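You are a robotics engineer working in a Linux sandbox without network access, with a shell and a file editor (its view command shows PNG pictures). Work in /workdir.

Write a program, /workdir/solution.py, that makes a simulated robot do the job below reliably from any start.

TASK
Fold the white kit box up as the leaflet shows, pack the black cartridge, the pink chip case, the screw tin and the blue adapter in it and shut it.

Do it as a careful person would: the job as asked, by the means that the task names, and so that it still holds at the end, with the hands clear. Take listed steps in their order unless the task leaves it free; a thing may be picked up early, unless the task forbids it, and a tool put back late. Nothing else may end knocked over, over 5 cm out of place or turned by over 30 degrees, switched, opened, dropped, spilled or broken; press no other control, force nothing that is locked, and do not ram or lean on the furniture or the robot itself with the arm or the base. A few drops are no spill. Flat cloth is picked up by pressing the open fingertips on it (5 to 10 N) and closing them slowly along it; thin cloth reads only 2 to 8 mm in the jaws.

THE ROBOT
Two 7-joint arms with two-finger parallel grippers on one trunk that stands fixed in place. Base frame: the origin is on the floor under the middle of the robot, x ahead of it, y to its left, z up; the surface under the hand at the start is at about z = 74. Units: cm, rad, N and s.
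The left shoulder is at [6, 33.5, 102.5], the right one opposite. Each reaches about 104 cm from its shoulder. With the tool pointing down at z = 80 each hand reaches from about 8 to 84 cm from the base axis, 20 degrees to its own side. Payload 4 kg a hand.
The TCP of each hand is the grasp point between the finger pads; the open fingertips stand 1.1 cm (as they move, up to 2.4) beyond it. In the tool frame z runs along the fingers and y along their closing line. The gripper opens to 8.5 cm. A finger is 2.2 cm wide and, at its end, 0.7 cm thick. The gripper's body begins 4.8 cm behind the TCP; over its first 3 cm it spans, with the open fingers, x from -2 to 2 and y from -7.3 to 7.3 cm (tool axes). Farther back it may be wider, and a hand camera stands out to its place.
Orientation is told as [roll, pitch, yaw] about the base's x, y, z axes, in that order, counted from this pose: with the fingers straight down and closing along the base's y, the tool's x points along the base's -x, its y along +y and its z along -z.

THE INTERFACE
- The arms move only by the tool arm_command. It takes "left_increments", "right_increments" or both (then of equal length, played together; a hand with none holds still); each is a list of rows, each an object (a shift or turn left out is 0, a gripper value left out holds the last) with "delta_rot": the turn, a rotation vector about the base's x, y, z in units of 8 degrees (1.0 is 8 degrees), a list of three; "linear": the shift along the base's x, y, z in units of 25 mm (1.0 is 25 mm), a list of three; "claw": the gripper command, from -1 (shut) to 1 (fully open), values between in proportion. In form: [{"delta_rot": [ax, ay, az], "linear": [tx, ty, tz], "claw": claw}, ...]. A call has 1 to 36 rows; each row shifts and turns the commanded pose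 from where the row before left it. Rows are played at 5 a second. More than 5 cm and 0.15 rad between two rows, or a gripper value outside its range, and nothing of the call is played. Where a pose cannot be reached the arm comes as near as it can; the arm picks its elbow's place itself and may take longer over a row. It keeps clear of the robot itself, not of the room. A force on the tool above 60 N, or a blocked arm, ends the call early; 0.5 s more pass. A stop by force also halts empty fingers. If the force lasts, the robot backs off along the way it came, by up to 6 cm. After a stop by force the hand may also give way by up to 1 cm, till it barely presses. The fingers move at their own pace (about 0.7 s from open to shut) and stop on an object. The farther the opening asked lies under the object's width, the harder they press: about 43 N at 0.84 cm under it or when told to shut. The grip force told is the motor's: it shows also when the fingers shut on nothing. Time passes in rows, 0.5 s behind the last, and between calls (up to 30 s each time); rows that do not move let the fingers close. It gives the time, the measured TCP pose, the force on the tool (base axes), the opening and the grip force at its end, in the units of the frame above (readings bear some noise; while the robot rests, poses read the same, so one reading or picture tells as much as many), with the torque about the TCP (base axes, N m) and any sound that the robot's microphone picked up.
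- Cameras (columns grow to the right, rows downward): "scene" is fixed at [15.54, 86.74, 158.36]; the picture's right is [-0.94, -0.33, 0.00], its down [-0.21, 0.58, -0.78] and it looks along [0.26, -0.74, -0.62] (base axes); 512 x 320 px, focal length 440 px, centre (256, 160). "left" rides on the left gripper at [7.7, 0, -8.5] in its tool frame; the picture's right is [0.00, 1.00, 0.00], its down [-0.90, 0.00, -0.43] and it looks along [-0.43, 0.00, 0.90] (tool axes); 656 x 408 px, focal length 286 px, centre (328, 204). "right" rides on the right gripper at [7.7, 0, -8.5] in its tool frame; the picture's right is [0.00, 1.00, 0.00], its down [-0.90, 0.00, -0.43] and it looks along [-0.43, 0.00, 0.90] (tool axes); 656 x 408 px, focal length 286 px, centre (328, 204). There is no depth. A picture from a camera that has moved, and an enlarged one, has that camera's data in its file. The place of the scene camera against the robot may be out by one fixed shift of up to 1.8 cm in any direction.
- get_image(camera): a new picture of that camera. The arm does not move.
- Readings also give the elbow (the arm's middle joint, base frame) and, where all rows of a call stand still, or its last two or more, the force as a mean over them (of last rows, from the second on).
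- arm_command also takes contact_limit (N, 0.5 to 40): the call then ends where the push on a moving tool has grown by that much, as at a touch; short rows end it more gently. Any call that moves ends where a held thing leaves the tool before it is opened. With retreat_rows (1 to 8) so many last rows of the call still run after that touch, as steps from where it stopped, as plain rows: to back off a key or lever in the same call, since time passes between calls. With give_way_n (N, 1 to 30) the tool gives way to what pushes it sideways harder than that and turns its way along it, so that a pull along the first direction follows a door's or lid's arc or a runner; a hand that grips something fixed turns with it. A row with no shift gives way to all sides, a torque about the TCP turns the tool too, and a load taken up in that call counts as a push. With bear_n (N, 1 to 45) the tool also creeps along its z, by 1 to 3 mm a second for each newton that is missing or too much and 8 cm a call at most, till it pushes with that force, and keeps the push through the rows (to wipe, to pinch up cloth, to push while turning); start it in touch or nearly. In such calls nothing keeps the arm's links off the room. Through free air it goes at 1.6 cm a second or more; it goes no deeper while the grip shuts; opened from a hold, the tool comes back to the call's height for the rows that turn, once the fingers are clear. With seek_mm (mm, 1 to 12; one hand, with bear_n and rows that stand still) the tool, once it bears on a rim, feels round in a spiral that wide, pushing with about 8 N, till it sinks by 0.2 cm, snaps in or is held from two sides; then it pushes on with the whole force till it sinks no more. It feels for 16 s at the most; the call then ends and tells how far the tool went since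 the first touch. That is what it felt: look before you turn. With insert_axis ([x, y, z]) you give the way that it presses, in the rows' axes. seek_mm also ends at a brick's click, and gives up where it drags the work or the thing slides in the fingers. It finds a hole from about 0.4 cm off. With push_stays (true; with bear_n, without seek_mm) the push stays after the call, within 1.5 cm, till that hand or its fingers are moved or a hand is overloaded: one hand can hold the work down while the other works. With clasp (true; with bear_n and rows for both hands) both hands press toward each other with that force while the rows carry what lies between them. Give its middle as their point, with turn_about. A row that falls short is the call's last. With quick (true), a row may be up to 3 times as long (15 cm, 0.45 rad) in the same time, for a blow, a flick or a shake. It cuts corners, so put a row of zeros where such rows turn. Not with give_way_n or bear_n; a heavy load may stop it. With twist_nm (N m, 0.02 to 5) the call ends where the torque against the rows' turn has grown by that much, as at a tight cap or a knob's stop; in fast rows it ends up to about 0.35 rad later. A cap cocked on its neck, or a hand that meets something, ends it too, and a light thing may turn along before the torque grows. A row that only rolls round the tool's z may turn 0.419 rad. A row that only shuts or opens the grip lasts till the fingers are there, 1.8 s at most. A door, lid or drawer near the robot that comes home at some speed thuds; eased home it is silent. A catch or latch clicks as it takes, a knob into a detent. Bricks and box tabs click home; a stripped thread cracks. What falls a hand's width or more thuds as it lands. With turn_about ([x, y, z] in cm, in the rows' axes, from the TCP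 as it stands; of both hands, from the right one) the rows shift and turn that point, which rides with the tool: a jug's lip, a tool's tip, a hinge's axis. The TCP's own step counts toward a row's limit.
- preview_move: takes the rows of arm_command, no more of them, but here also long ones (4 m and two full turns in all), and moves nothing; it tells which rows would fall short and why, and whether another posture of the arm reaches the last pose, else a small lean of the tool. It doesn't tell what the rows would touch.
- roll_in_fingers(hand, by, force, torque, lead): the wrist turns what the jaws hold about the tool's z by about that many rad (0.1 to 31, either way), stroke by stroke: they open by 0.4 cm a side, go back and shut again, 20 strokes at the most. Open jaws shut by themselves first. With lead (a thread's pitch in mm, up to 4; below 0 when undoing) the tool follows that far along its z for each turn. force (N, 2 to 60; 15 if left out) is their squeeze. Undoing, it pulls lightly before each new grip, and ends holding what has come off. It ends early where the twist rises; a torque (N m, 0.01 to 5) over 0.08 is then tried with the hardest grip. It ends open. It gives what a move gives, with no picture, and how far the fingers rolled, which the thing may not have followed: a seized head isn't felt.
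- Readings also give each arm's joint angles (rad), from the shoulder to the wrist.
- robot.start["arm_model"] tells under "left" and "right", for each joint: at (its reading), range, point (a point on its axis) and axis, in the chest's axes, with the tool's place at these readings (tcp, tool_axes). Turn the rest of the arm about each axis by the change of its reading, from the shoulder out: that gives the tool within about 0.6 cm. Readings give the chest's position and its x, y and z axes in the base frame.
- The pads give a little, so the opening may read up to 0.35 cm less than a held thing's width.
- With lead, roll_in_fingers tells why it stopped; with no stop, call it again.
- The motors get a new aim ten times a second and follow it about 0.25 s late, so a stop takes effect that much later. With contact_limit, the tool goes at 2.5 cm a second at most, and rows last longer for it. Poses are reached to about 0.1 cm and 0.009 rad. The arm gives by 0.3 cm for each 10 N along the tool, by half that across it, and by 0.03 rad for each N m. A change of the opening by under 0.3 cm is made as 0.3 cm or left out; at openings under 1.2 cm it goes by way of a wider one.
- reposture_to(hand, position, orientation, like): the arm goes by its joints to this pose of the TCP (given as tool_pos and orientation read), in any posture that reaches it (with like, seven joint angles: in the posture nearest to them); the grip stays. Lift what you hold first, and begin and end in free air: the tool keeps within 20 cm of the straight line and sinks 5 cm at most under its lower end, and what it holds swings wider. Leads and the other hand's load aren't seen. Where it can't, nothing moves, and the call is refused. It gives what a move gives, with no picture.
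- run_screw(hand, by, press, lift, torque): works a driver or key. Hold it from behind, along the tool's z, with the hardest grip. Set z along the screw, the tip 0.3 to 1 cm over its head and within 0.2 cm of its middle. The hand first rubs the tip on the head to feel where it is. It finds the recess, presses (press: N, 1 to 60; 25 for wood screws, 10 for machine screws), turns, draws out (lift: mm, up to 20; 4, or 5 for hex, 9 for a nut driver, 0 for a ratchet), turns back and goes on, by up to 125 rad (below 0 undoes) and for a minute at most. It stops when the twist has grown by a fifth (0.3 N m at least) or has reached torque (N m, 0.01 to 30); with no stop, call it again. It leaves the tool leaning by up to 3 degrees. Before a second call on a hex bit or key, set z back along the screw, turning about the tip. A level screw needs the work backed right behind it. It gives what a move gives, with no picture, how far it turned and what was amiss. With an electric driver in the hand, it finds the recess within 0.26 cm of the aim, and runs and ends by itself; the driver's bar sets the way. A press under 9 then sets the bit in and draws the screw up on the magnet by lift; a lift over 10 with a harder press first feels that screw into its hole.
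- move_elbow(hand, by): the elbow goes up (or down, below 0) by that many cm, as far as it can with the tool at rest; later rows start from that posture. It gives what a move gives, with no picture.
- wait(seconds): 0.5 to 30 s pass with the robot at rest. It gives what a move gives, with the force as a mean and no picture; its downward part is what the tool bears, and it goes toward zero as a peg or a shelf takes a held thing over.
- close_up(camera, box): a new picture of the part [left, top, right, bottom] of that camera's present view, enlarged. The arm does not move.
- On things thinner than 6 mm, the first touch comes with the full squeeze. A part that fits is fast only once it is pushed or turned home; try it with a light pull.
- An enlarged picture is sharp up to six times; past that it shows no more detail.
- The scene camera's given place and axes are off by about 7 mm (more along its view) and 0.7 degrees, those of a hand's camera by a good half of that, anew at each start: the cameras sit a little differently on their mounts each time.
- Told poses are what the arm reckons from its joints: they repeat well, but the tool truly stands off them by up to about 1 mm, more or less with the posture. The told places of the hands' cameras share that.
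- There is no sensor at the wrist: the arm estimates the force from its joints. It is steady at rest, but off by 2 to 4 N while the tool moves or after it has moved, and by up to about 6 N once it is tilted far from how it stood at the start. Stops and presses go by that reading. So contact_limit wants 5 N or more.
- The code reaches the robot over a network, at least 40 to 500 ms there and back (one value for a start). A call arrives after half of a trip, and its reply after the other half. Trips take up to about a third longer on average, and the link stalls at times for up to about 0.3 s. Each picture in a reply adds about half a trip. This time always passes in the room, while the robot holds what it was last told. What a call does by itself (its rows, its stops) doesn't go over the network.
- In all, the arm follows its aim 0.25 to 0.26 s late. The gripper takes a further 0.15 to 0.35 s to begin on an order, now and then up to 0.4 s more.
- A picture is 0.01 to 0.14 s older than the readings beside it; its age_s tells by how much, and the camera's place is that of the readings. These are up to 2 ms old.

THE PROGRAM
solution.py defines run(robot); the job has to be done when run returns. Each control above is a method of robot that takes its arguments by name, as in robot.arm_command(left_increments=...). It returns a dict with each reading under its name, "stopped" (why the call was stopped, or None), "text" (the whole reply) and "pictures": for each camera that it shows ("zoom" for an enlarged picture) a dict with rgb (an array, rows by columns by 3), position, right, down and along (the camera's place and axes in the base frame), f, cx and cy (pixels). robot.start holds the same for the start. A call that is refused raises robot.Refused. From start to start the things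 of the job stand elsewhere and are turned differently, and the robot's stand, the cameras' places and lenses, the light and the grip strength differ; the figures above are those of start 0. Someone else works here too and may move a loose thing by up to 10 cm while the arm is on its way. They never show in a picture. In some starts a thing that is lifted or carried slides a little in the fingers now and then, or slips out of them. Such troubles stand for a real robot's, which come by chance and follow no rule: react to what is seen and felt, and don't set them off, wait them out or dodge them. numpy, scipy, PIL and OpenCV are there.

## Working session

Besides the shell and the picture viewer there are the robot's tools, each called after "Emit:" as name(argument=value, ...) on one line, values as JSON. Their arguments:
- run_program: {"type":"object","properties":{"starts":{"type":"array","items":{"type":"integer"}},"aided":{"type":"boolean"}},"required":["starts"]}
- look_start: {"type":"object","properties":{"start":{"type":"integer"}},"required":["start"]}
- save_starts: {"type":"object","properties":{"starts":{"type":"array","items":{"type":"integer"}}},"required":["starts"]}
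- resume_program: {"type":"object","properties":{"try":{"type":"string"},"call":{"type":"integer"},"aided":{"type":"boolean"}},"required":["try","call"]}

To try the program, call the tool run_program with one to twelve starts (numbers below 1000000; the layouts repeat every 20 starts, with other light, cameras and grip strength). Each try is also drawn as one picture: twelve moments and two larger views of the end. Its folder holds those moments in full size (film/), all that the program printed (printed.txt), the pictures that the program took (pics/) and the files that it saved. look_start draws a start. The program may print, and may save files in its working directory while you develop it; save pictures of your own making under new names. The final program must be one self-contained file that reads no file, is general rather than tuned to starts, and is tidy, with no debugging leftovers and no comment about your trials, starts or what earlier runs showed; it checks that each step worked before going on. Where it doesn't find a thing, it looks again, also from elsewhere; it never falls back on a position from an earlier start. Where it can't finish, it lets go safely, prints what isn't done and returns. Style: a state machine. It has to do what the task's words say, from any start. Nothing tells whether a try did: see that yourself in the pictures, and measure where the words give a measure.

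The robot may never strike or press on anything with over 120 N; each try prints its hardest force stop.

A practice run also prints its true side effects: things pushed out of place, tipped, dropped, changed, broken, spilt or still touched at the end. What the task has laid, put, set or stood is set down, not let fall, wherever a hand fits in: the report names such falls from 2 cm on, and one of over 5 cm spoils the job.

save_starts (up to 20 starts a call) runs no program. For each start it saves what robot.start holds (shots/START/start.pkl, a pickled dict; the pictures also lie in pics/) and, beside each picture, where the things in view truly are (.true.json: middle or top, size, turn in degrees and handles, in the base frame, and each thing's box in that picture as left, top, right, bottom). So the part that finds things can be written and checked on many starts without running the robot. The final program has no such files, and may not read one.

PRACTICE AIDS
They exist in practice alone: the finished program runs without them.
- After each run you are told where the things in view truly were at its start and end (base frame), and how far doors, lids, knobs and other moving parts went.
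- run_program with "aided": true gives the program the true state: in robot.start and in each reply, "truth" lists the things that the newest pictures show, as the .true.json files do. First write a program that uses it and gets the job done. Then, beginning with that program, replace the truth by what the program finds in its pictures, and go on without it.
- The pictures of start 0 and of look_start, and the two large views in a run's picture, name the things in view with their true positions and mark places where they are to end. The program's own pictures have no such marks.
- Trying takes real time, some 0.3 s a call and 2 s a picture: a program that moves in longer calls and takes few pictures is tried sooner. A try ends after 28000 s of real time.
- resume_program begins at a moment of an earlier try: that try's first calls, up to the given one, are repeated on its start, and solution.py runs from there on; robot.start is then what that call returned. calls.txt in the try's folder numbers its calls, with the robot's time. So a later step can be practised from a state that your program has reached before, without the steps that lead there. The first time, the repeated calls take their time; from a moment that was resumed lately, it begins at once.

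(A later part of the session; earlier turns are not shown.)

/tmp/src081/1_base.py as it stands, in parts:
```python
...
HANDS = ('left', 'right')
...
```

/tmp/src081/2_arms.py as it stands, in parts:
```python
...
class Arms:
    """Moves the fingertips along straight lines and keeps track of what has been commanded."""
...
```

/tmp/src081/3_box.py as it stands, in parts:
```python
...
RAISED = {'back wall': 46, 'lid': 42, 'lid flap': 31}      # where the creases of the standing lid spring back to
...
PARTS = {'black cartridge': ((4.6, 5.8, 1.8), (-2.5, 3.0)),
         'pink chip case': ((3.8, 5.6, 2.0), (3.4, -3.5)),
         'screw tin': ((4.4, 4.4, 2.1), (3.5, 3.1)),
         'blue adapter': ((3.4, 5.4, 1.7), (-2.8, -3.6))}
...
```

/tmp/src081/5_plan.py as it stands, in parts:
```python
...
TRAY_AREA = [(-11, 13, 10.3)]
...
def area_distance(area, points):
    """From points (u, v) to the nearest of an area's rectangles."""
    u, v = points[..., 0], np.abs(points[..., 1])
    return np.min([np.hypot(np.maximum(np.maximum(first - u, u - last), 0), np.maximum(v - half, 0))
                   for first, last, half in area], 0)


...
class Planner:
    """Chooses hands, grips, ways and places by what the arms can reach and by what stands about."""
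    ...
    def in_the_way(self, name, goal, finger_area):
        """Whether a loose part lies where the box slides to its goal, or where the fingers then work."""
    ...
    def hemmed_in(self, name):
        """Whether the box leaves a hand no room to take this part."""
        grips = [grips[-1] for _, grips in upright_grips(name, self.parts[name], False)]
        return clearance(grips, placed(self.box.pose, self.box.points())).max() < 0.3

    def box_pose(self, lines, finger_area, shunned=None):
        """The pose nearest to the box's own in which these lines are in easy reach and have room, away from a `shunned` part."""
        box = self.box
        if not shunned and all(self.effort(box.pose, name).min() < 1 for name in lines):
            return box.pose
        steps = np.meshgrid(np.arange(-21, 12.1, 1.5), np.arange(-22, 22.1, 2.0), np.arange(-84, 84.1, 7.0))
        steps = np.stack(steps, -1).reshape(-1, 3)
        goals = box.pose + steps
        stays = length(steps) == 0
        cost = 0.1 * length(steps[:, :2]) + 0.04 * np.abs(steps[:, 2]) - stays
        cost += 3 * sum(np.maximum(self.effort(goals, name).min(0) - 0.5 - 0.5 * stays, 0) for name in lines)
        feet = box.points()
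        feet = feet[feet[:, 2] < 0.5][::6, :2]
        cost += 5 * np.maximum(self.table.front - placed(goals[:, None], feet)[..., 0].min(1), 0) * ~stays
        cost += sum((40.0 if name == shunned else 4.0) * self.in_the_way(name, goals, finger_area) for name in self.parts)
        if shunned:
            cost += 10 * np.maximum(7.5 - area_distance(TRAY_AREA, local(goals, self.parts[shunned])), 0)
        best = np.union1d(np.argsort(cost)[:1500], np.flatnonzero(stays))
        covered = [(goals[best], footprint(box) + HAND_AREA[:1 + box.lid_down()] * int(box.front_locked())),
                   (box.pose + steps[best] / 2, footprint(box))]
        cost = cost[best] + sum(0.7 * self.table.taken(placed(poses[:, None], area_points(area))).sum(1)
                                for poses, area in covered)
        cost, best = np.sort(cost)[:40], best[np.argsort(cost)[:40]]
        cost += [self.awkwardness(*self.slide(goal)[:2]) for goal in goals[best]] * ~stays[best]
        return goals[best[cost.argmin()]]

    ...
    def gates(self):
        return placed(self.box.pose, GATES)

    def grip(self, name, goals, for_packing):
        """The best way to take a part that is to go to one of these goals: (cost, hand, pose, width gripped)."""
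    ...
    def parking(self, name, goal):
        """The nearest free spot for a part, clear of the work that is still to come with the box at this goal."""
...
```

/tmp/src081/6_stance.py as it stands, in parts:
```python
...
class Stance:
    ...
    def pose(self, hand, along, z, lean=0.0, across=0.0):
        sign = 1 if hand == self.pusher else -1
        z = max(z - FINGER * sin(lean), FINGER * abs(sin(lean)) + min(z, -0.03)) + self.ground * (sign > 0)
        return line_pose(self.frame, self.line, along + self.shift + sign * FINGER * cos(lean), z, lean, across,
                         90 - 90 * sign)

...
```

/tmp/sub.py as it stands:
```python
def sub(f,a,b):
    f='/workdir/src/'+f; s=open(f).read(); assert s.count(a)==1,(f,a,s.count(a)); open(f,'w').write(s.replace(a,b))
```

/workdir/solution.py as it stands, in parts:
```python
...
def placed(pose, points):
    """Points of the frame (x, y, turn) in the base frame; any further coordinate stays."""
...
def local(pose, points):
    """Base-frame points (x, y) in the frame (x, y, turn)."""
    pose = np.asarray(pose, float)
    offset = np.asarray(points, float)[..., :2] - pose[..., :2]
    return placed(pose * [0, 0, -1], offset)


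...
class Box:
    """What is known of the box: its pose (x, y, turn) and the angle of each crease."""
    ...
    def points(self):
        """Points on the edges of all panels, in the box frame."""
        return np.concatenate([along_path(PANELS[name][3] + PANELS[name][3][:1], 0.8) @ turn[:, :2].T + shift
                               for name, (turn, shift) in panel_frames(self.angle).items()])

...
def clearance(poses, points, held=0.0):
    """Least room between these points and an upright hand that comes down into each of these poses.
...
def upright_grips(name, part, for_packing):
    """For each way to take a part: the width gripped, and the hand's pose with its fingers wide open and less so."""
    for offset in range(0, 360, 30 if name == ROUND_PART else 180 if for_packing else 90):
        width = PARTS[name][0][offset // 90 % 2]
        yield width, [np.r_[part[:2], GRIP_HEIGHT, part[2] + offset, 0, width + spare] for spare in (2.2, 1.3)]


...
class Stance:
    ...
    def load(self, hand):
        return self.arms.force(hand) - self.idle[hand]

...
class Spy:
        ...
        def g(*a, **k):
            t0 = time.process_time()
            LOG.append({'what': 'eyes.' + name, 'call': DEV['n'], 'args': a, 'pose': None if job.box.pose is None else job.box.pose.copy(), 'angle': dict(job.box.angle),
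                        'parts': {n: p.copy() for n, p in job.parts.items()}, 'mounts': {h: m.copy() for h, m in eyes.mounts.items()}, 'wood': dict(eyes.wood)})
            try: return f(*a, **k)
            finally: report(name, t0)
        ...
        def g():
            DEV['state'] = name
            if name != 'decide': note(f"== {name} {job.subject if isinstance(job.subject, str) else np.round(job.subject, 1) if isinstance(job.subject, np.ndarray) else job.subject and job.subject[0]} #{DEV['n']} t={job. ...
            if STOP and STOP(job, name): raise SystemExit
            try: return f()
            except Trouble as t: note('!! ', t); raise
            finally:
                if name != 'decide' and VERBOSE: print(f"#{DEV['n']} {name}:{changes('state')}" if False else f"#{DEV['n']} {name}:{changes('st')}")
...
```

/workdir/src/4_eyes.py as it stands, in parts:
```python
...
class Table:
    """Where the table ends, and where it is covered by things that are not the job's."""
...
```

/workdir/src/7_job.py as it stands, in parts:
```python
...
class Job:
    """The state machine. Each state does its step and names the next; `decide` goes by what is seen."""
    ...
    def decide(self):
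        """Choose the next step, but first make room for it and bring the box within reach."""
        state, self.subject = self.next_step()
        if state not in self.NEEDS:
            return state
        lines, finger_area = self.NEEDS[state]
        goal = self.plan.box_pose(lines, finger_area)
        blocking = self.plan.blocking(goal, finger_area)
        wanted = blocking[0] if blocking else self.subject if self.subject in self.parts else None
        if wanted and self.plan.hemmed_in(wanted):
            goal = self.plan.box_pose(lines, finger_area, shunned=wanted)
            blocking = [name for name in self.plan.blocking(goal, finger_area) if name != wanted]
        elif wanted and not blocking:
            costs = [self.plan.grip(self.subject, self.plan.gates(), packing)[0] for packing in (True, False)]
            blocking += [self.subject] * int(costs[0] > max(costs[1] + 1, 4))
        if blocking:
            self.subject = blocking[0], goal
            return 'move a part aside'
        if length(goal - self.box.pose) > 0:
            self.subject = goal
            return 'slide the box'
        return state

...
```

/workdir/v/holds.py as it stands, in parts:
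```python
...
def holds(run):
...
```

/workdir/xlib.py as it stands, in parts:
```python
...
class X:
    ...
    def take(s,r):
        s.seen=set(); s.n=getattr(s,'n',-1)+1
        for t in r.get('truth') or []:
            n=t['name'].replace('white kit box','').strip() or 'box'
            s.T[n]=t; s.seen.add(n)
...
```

```bash
cd /workdir; cat > /tmp/t.py <<'E'
import sys; sys.path.insert(0,'/workdir/v')
from h import *
L=pickle.load(open('/workdir/runs/082_start77/log.pkl','rb'))
es=[e for e in L if e['what'].startswith('eyes.')]
for e in es[1:3]:
    box=Box(e['pose'].copy(),e['angle']); parts=e['parts']
    print(e['call'],box.pose,{k:np.round(local(box.pose,v),1) for k,v in parts.items()})
    name='blue adapter'
    grips=[g[-1] for _,g in upright_grips(name,parts[name],False)]
    print(clearance(grips,placed(box.pose,box.points())))
E
python3 /tmp/t.py; grep -n "hemmed" solution.py; sed -n '/def decide/,/return state$/p' solution.py | head -5
```

```text
15 [ 35.50850746 -15.90252111 -26.77320764] {'screw tin': array([20.4, -1.8]), 'blue adapter': array([10.2, -7.6]), 'black cartridge': array([-2.5,  3.1]), 'pink chip case': array([-0.8, 11.1])}
[-4.58339408 -4.46401335 -4.45608078 -4.57929696]
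31 [ 31.77636372 -13.03159368 -36.7989137 ] {'screw tin': array([25.2,  1.6]), 'blue adapter': array([18.7, -6.3]), 'black cartridge': array([-2.5,  3.1]), 'pink chip case': array([ 2. , 10.7])}
[-3.43514526 -4.547925   -2.88059818 -3.44666666]
1247:    def hemmed_in(self, name):
1798:        if wanted and self.plan.hemmed_in(wanted):
    def decide(self):
        """Choose the next step, but first make room for it and bring the box within reach."""
        state, self.subject = self.next_step()
        if state not in self.NEEDS:
            return state
```

```bash
cd /workdir; python3 - <<'E'
import sys; sys.path.insert(0,'/tmp')
from sub import sub
s=open('/workdir/src/7_job.py').read()
a=s.index("        goal = self.plan.box_pose(lines, finger_area)\n"); b=s.index("        if blocking:\n")
s=s[:a]+"""        goal = self.plan.box_pose(lines, finger_area)
        hemmed = self.plan.hemmed_in()
        for name in self.plan.blocking(goal, finger_area) + [self.subject]:
            if name in hemmed:
                goal = self.plan.box_pose(lines, finger_area, shunned=name)
                break
        blocking = [name for name in self.plan.blocking(goal, finger_area) if name not in hemmed]
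        if not blocking and self.subject in self.parts and self.subject not in hemmed and self.plan.lies_badly(self.subject):
            blocking = [self.subject]
"""+s[b:]
open('/workdir/src/7_job.py','w').write(s)
sub('5_plan.py','''    def hemmed_in(self, name):
        """Whether the box leaves a hand no room to take this part."""
        grips = [grips[-1] for _, grips in upright_grips(name, self.parts[name], False)]
        return clearance(grips, placed(self.box.pose, self.box.points())).max() < 0.3
''','''    def hemmed_in(self):
        """The loose parts that the box leaves a hand no room to take."""
        points = placed(self.box.pose, self.box.points())
        return [name for name, part in self.parts.items() if not self.box.holds(part)
                and clearance([grips[-1] for _, grips in upright_grips(name, part, False)], points).max() < 0.3]

    def lies_badly(self, name):
        """Whether a part has to be laid elsewhere before it can be taken in the way that packing needs."""
        for_packing, anyhow = (self.grip(name, self.gates(), packing)[0] for packing in (True, False))
        return for_packing > max(anyhow + 1, 4)
''')
sub('5_plan.py',"""        cost += sum((40.0 if name == shunned else 4.0) * self.in_the_way(name, goals, finger_area) for name in self.parts)
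""","""        hemmed = self.hemmed_in()
        cost += sum((20.0 if name in hemmed else 4.0) * self.in_the_way(name, goals, finger_area) for name in self.parts)
""")
E
cat > /tmp/t.py <<'E'
import sys; sys.path.insert(0,'/workdir/v')
from h import *
def job_of(e,front):
    job=Job.__new__(Job); job.arms=Arms.__new__(Arms); job.arms.missed={h:[] for h in HANDS}
    job.box=Box(e['pose'].copy(),e['angle']); job.parts={k:v.copy() for k,v in e['parts'].items()}
    t=Table(); t.front=front; t.taken=lambda p: np.zeros(p.shape[:-1],bool)
    job.plan=Planner(job.arms,job.box,job.parts,t); return job
L=pickle.load(open('/workdir/runs/082_start77/log.pkl','rb'))
es=[e for e in L if e['what'].startswith('eyes.')]
for e in es[1:3]:
    job=job_of(e,25.6)
    for k in range(7):
        st=job.decide(); box=job.box
        print(st,job.subject,np.round(box.pose,1),{k[:4]:np.round(local(box.pose,v),1).tolist() for k,v in job.parts.items()},job.plan.hemmed_in())
        if st=='slide the box':
            for n,p in job.parts.items():
                if box.holds(p): job.parts[n]=np.r_[placed(job.subject,local(box.pose,p)),p[2]+job.subject[2]-box.pose[2]]
            box.pose=job.subject
        elif st=='move a part aside': n,g=job.subject; job.parts[n][:2]=job.plan.parking(n,g)
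        elif st=='pack a part': job.parts[job.subject]=np.r_[placed(box.pose,PARTS[job.subject][1]),box.pose[2]]
        elif st=='raise the lid': box.angle.update(RAISED)
        else: break
    print()
E
python3 /tmp/t.py
```

```text
slide the box [ 34.00850746 -23.90252111  -5.77320764] [ 35.5 -15.9 -26.8] {'scre': [20.4, -1.8], 'blue': [10.2, -7.6], 'blac': [-2.5, 3.1], 'pink': [-0.8, 11.1]} ['blue adapter', 'pink chip case']
pack a part pink chip case [ 34.  -23.9  -5.8] {'scre': [19.1, -0.9], 'blue': [7.4, -2.7], 'blac': [-2.5, 3.1], 'pink': [3.9, 18.7]} ['blue adapter']
pack a part screw tin [ 34.  -23.9  -5.8] {'scre': [19.1, -0.9], 'blue': [7.4, -2.7], 'blac': [-2.5, 3.1], 'pink': [3.4, -3.5]} ['blue adapter']
slide the box [ 38.50850746  -7.90252111 -12.77320764] [ 34.  -23.9  -5.8] {'scre': [3.5, 3.1], 'blue': [7.4, -2.7], 'blac': [-2.5, 3.1], 'pink': [3.4, -3.5]} ['blue adapter']
pack a part blue adapter [ 38.5  -7.9 -12.8] {'scre': [3.5, 3.1], 'blue': [6.9, -18.3], 'blac': [-2.5, 3.1], 'pink': [3.4, -3.5]} []
shut the lid None [ 38.5  -7.9 -12.8] {'scre': [3.5, 3.1], 'blue': [-2.8, -3.6], 'blac': [-2.5, 3.1], 'pink': [3.4, -3.5]} []

slide the box [ 34.77636372 -25.03159368  -8.7989137 ] [ 31.8 -13.  -36.8] {'scre': [25.2, 1.6], 'blue': [18.7, -6.3], 'blac': [-2.5, 3.1], 'pink': [2.0, 10.7]} ['blue adapter', 'pink chip case']
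move a part aside ('pink chip case', array([37.77636372, -9.03159368, -8.7989137 ])) [ 34.8 -25.   -8.8] {'scre': [18.2, 1.0], 'blue': [8.7, -2.9], 'blac': [-2.5, 3.1], 'pink': [2.0, 19.9]} ['screw tin', 'blue adapter']
slide the box [37.77636372 -9.03159368 -8.7989137 ] [ 34.8 -25.   -8.8] {'scre': [18.2, 1.0], 'blue': [8.7, -2.9], 'blac': [-2.5, 3.1], 'pink': [0.1, 31.8]} ['screw tin', 'blue adapter']
raise the lid None [37.8 -9.  -8.8] {'scre': [17.7, -15.3], 'blue': [8.2, -19.2], 'blac': [-2.5, 3.1], 'pink': [-0.4, 15.5]} []
pack a part pink chip case [37.8 -9.  -8.8] {'scre': [17.7, -15.3], 'blue': [8.2, -19.2], 'blac': [-2.5, 3.1], 'pink': [-0.4, 15.5]} []
pack a part screw tin [37.8 -9.  -8.8] {'scre': [17.7, -15.3], 'blue': [8.2, -19.2], 'blac': [-2.5, 3.1], 'pink': [3.4, -3.5]} []
pack a part blue adapter [37.8 -9.  -8.8] {'scre': [3.5, 3.1], 'blue': [8.2, -19.2], 'blac': [-2.5, 3.1], 'pink': [3.4, -3.5]} []
```

```bash
cd /workdir; python3 - <<'E'
import sys; sys.path.insert(0,'/tmp')
from sub import sub
sub('5_plan.py','''    def box_pose(self, lines, finger_area, shunned=None):
        """The pose nearest to the box's own in which these lines are in easy reach and have room, away from a `shunned` part."""
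''','''    def box_pose(self, lines, finger_area, shunned=()):
        """The pose nearest to the box's own in which these lines are in easy reach and have room, away from `shunned` parts."""
''')
sub('5_plan.py',"""        hemmed = self.hemmed_in()
        cost += sum((20.0 if name in hemmed else 4.0) * self.in_the_way(name, goals, finger_area) for name in self.parts)
        if shunned:
            cost += 10 * np.maximum(7.5 - area_distance(TRAY_AREA, local(goals, self.parts[shunned])), 0)
""","""        cost += sum((20.0 if name in shunned else 4.0) * self.in_the_way(name, goals, finger_area) for name in self.parts)
        cost += sum(10 * np.maximum(7.5 - area_distance(TRAY_AREA, local(goals, self.parts[name])), 0) for name in shunned)
""")
sub('7_job.py',"""        for name in self.plan.blocking(goal, finger_area) + [self.subject]:
            if name in hemmed:
                goal = self.plan.box_pose(lines, finger_area, shunned=name)
                break
""","""        if any(name in hemmed for name in self.plan.blocking(goal, finger_area) + [self.subject]):
            goal = self.plan.box_pose(lines, finger_area, shunned=hemmed)
""")
E
python3 /tmp/t.py
```

```text
slide the box [47.50850746  6.09747889 57.22679236] [ 35.5 -15.9 -26.8] {'scre': [20.4, -1.8], 'blue': [10.2, -7.6], 'blac': [-2.5, 3.1], 'pink': [-0.8, 11.1]} ['blue adapter', 'pink chip case']
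pack a part pink chip case [47.5  6.1 57.2] {'scre': [-24.6, -22.3], 'blue': [-31.5, -12.7], 'blac': [-2.5, 3.1], 'pink': [-14.1, 0.1]} []
pack a part screw tin [47.5  6.1 57.2] {'scre': [-24.6, -22.3], 'blue': [-31.5, -12.7], 'blac': [-2.5, 3.1], 'pink': [3.4, -3.5]} []
pack a part blue adapter [47.5  6.1 57.2] {'scre': [3.5, 3.1], 'blue': [-31.5, -12.7], 'blac': [-2.5, 3.1], 'pink': [3.4, -3.5]} []
shut the lid None [47.5  6.1 57.2] {'scre': [3.5, 3.1], 'blue': [-2.8, -3.6], 'blac': [-2.5, 3.1], 'pink': [3.4, -3.5]} []

slide the box [37.77636372  8.96840632  5.2010863 ] [ 31.8 -13.  -36.8] {'scre': [25.2, 1.6], 'blue': [18.7, -6.3], 'blac': [-2.5, 3.1], 'pink': [2.0, 10.7]} ['blue adapter', 'pink chip case']
raise the lid None [37.8  9.   5.2] {'scre': [11.8, -37.0], 'blue': [1.7, -38.5], 'blac': [-2.5, 3.1], 'pink': [0.7, -14.7]} []
pack a part pink chip case [37.8  9.   5.2] {'scre': [11.8, -37.0], 'blue': [1.7, -38.5], 'blac': [-2.5, 3.1], 'pink': [0.7, -14.7]} []
pack a part screw tin [37.8  9.   5.2] {'scre': [11.8, -37.0], 'blue': [1.7, -38.5], 'blac': [-2.5, 3.1], 'pink': [3.4, -3.5]} []
pack a part blue adapter [37.8  9.   5.2] {'scre': [3.5, 3.1], 'blue': [1.7, -38.5], 'blac': [-2.5, 3.1], 'pink': [3.4, -3.5]} []
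shut the lid None [37.8  9.   5.2] {'scre': [3.5, 3.1], 'blue': [-2.8, -3.6], 'blac': [-2.5, 3.1], 'pink': [3.4, -3.5]} []
```

```bash
cd /workdir; ./build final; wc solution.py; awk 'length>132{print FILENAME": "FNR": "length}' solution.py; python3 -m pyflakes solution.py 2>&1 | head; python3 - <<'E'
import ast,re
s=open('/workdir/solution.py').read(); t=ast.parse(s)
names=[n.name for n in ast.walk(t) if isinstance(n,(ast.FunctionDef,ast.ClassDef))]+[x.id for n in t.body if isinstance(n,ast.Assign) for tg in n.targets for x in ast.walk(tg) if isinstance(x,ast.Name)]
for n in names:
    if len(re.findall(r'\b'+n+r'\b',s))<2: print('unused',n)
E
sed -n '/^class Map/,/    def fit/p' src/4_eyes.py | sed -n 34,110p
```

```text
  2057  12923 106547 solution.py
solution.py: 581: 142
solution.py: 757: 133
solution.py: 1618: 135
solution.py: 1622: 135
solution.py: 1701: 135
python3.13: No module named pyflakes
        straight, skew = doubled(turned_left(directions[:, :2])).T
        return self.mean('straight edge', offsets, straight) + self.mean('skew edge', offsets, skew)

    def best(self, score, turns):
        """The five poses (x, y, turn), well apart, at which `score(turn)` is highest, each with its score."""
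        scores = np.array([score(np.array([0, 0, turn])) for turn in turns])
        peaks, found = scores.max(0), []
        for _ in range(5):
            cell = np.unravel_index(peaks.argmax(), peaks.shape)
            found.append((np.r_[self.points[cell], turns[scores[:, cell[0], cell[1]].argmax()]], peaks[cell]))
            peaks[length(self.points - self.points[cell]) < 3] = 0
        return found

    def find_blank(self):
        outline, directions = (column[~MARK_ON_CREASE] for column in box_marks((0, 0, 0), Box().angle))
        spots = area_points([(-20, 32, 16)], 1.0)
        inside = np.any([within(panel[3], spots) for panel in PANELS.values()], 0)
        return self.best(lambda pose: self.mean('pale', placed(pose, spots[inside])) - self.mean('wood', placed(pose, spots[inside]))
                         + 0.3 * self.mean('wood', placed(pose, spots[~inside]))
                         + self.mean_edge(placed(pose, outline), placed(pose, directions)), np.arange(-180, 180, 4.0))[0]

    def find_part(self, name):
        if name == ROUND_PART:
            return self.find_tin()
        top, colour, label, label_colour = TOPS[name]
        spots = area_points([(-top[0], top[0], top[1])], 0.2)
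        on_label = np.all(np.abs(spots) < np.subtract(label, 0.15), 1)
        on_top = np.any(np.abs(spots) > np.add(label, 0.15), 1) & np.all(np.abs(spots) < np.subtract(top, 0.1), 1)
        zones = [(label_colour, on_label), ('busy', on_label)] + [(colour, on_top)] * bool(colour)

        def score(pose):
            likeness = np.prod([ramp(self.mean(layer, placed(pose, spots[zone])), 0.1, 0.7) for layer, zone in zones], 0)
            return likeness * self.mean_edge(*part_marks(name, pose))
        return self.best(score, np.arange(0, 180, 15.0))

    def find_tin(self):
        """The tin mirrors the room, so it is known by its round rim, with print inside it and calm round about."""
        ring = heading(np.arange(0, 360, 10.0))
        coloured = sum(self.mean(colour, 1.8 * ring) for colour in ('pink', 'red', 'blue'))
        likeness = (ramp(self.mean('busy', 0.5 * ring), 0.1, 0.5) * ramp(coloured, 0.5, 0.2)
                    * ramp(self.mean('busy', 3.2 * ring), 1.0, 0.5) * ramp(self.mean('wood', 3.4 * ring), -0.6, 0.4))
        return self.best(lambda pose: likeness * self.mean_edge(*part_marks(ROUND_PART, pose)), [0.0])


class Match:
    """The marks on a thing's edges, as they are placed by some values that are adjusted to a few views."""

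    def __init__(self, views, box):
        self.views, self.box = views, box

    def marks(self):
        return box_marks(self.box.pose, self.box.angle)

    def visible(self, view, points, chosen=True):
        shown = chosen & view.shows(points)
        shown[shown] = ~hidden_by_box(self.box, view.eye, points[shown])
        return shown

    def tally(self, sigma=1.5):
        """How many marks are found on the pictures' edges, and how many should be."""
        points, directions = self.marks()
        found = count = 0.0
        for view in self.views:
            shown = self.visible(view, points)
            shares = view.shares(points[shown], directions[shown])
            found += shares @ view.evidence(points[shown], directions[shown], sigma)
            count += shares.sum()
        return found, count

    def quality(self, sigma=1.5):
        found, count = self.tally(sigma)
        return found / max(count, 1)

    def fit(self, adopt, values, spread, reaches=(3, 2, 1.5, 1.2), trust=0.05):
```

```bash
cd /workdir; awk 'length>125{print FILENAME": "FNR": "$0}' src/[1-7]*.py; ls *.png leaf* 2>/dev/null | head -30
```

```text
src/4_eyes.py: 112:     corners = [placed(box.pose, np.array(PANELS[name][3]) @ turn[:, :2].T + shift) for name, (turn, shift) in panel_frames(box.angle).items()]
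src/4_eyes.py: 123:         hidden |= np.any((share > 0) & (share < 1) & within(PANELS[name][3], start[:, :2] + share[..., None] * ray[:, :2]), 0)
src/4_eyes.py: 141:         [(1.5, half - 0.35, tip + 0.35), (1.5, half + 1.1, tip + 0.35), (1.5, half - 0.35, tip - 4.2), (1.2, half + 1.7, tip - 0.6),
src/4_eyes.py: 178:             ramp(b, 0.06, 0.14) * ramp(b, 0.58, 0.5) * ramp(a, 0, -0.06) * ramp(a, -0.46, -0.38) * ramp(self.light, -1.0, -0.7),
src/4_eyes.py: 221:         overlap = ramp(np.abs(offsets[0]), size[:, None] + 0.1, 0) * ramp(np.abs(offsets[1]), 5, 1.5) * (along @ along.T) ** 4
src/4_eyes.py: 288:         return self.best(lambda pose: self.mean('pale', placed(pose, spots[inside])) - self.mean('wood', placed(pose, spots[inside]))
src/4_eyes.py: 350:             edges = [view.nearest_edges(points[chosen], directions[chosen], reach) for view, chosen in zip(self.views, shown)]
src/4_eyes.py: 360:                 weight = trust * np.concatenate([edge[2] for edge in edges]) / (1 + (2 * (miss + slopes @ step) / reach) ** 2) ** 2
src/4_eyes.py: 403:         rough = sum(np.sum((view.evidence(points, directions, 3) - self.BY_CHANCE) * view.shows(points), 1) for view in self.views)
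src/4_eyes.py: 422:         self.fit(adopt, np.r_[self.box.pose, [self.box.angle[name] for name in creases]], [0.25, 0.25, 0.8] + [3] * len(creases))
src/4_eyes.py: 501:                 self.arms.travel({hand: (x, SIDE[hand] * (y + aside), 24, SIDE[hand] * azimuth, lean, 0) for hand in HANDS}, 24, 0)
src/5_plan.py: 24:         ((along, z, 8, end * across), (-9.2, 0, 25)) for end in (1, -1) for along, z, across in ((3.4, 8, 10.3), (1, 1.4, 11.4),
src/5_plan.py: 144:         return np.any(passed + [touches(area, goal) for area in [finger_area] if area], 0) & (not box.holds(self.parts[name]))
src/5_plan.py: 161:         """The pose nearest to the box's own in which these lines are in easy reach and have room, away from `shunned` parts."""
src/5_plan.py: 192:         options = [(hand, line_pose(poses, wall, 0, 2.6, facing=facing)) for hand, wall, facing in product(HANDS, walls, (0, 180))]
src/5_plan.py: 205:         """The best way between these points on which a held part gets low over the table to one of the goals: (cost, poses)."""
src/5_plan.py: 216:             options.append((self.awkwardness(hand, way) + 0.02 * length(np.diff(corners, axis=0)).sum() + 0.2 * (lift - 1), way))
src/6_stance.py: 65:         self.arms.move({hand: [within_reach(hand, altered(pose, z=height, gap=FULL_GAP))] for hand, pose in self.above.items()},
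src/6_stance.py: 71:         self.come_down({self.pusher: self.pose(self.pusher, *pusher_point), self.holder: self.pose(self.holder, *holder_point)})
src/6_stance.py: 239:         self.behind_lid([edge(lid, flap, -1.2)] + [edge(lid, bend) for bend in np.linspace(flap, bends[0], 4)], 0.4, 0.2, touch=20)
src/6_stance.py: 248:         self.behind_lid([corner(42, 18), corner(52, 22), corner(60, 28)] + [(lid_point(8, lid, 12), 35) for lid in (62, 69)], 1.0, 0.2)
src/6_stance.py: 252:         keys = ((20, 0.9, 0.3, 22), (32, 0.8, 0.4, 24), (45, 0.7, 0.6, 26), (60, 0.6, 0.8, 26), (75, 0.5, 0.8, 20), (90, 0.5, 0.8, 10))
src/6_stance.py: 262:         self.behind_lid([(lid_point(b, max(l, lid), 1) - [depth, 0], lean) for b, l, depth, lean in keys if b > back], dwell=0.4)
src/6_stance.py: 309:         self.come_down({self.pusher: self.at_wing(u, z + 5, 0, 3.0, 5.0), self.holder: self.pose(self.holder, -8.2, 1.8, 25)})
src/6_stance.py: 329:                     return self.arms.move({self.pusher: [self.at_wing(u - ahead, z, angle, reach, gap, PRESS_LEAN)]}, 0.5, dwell)
src/6_stance.py: 331:         self.arms.move({self.pusher: [self.at_wing(u - 1.5, z + 4, 0, 6.5, 3.6), self.at_wing(u - 1.0, z, -20, 5.0, 3.6, PRESS_LEAN)]})
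src/7_job.py: 27:                        "lift the lid's edge": self.lift_lid_edge, 'raise the lid': self.raise_lid, 'fold a wing': self.fold_wing,
```

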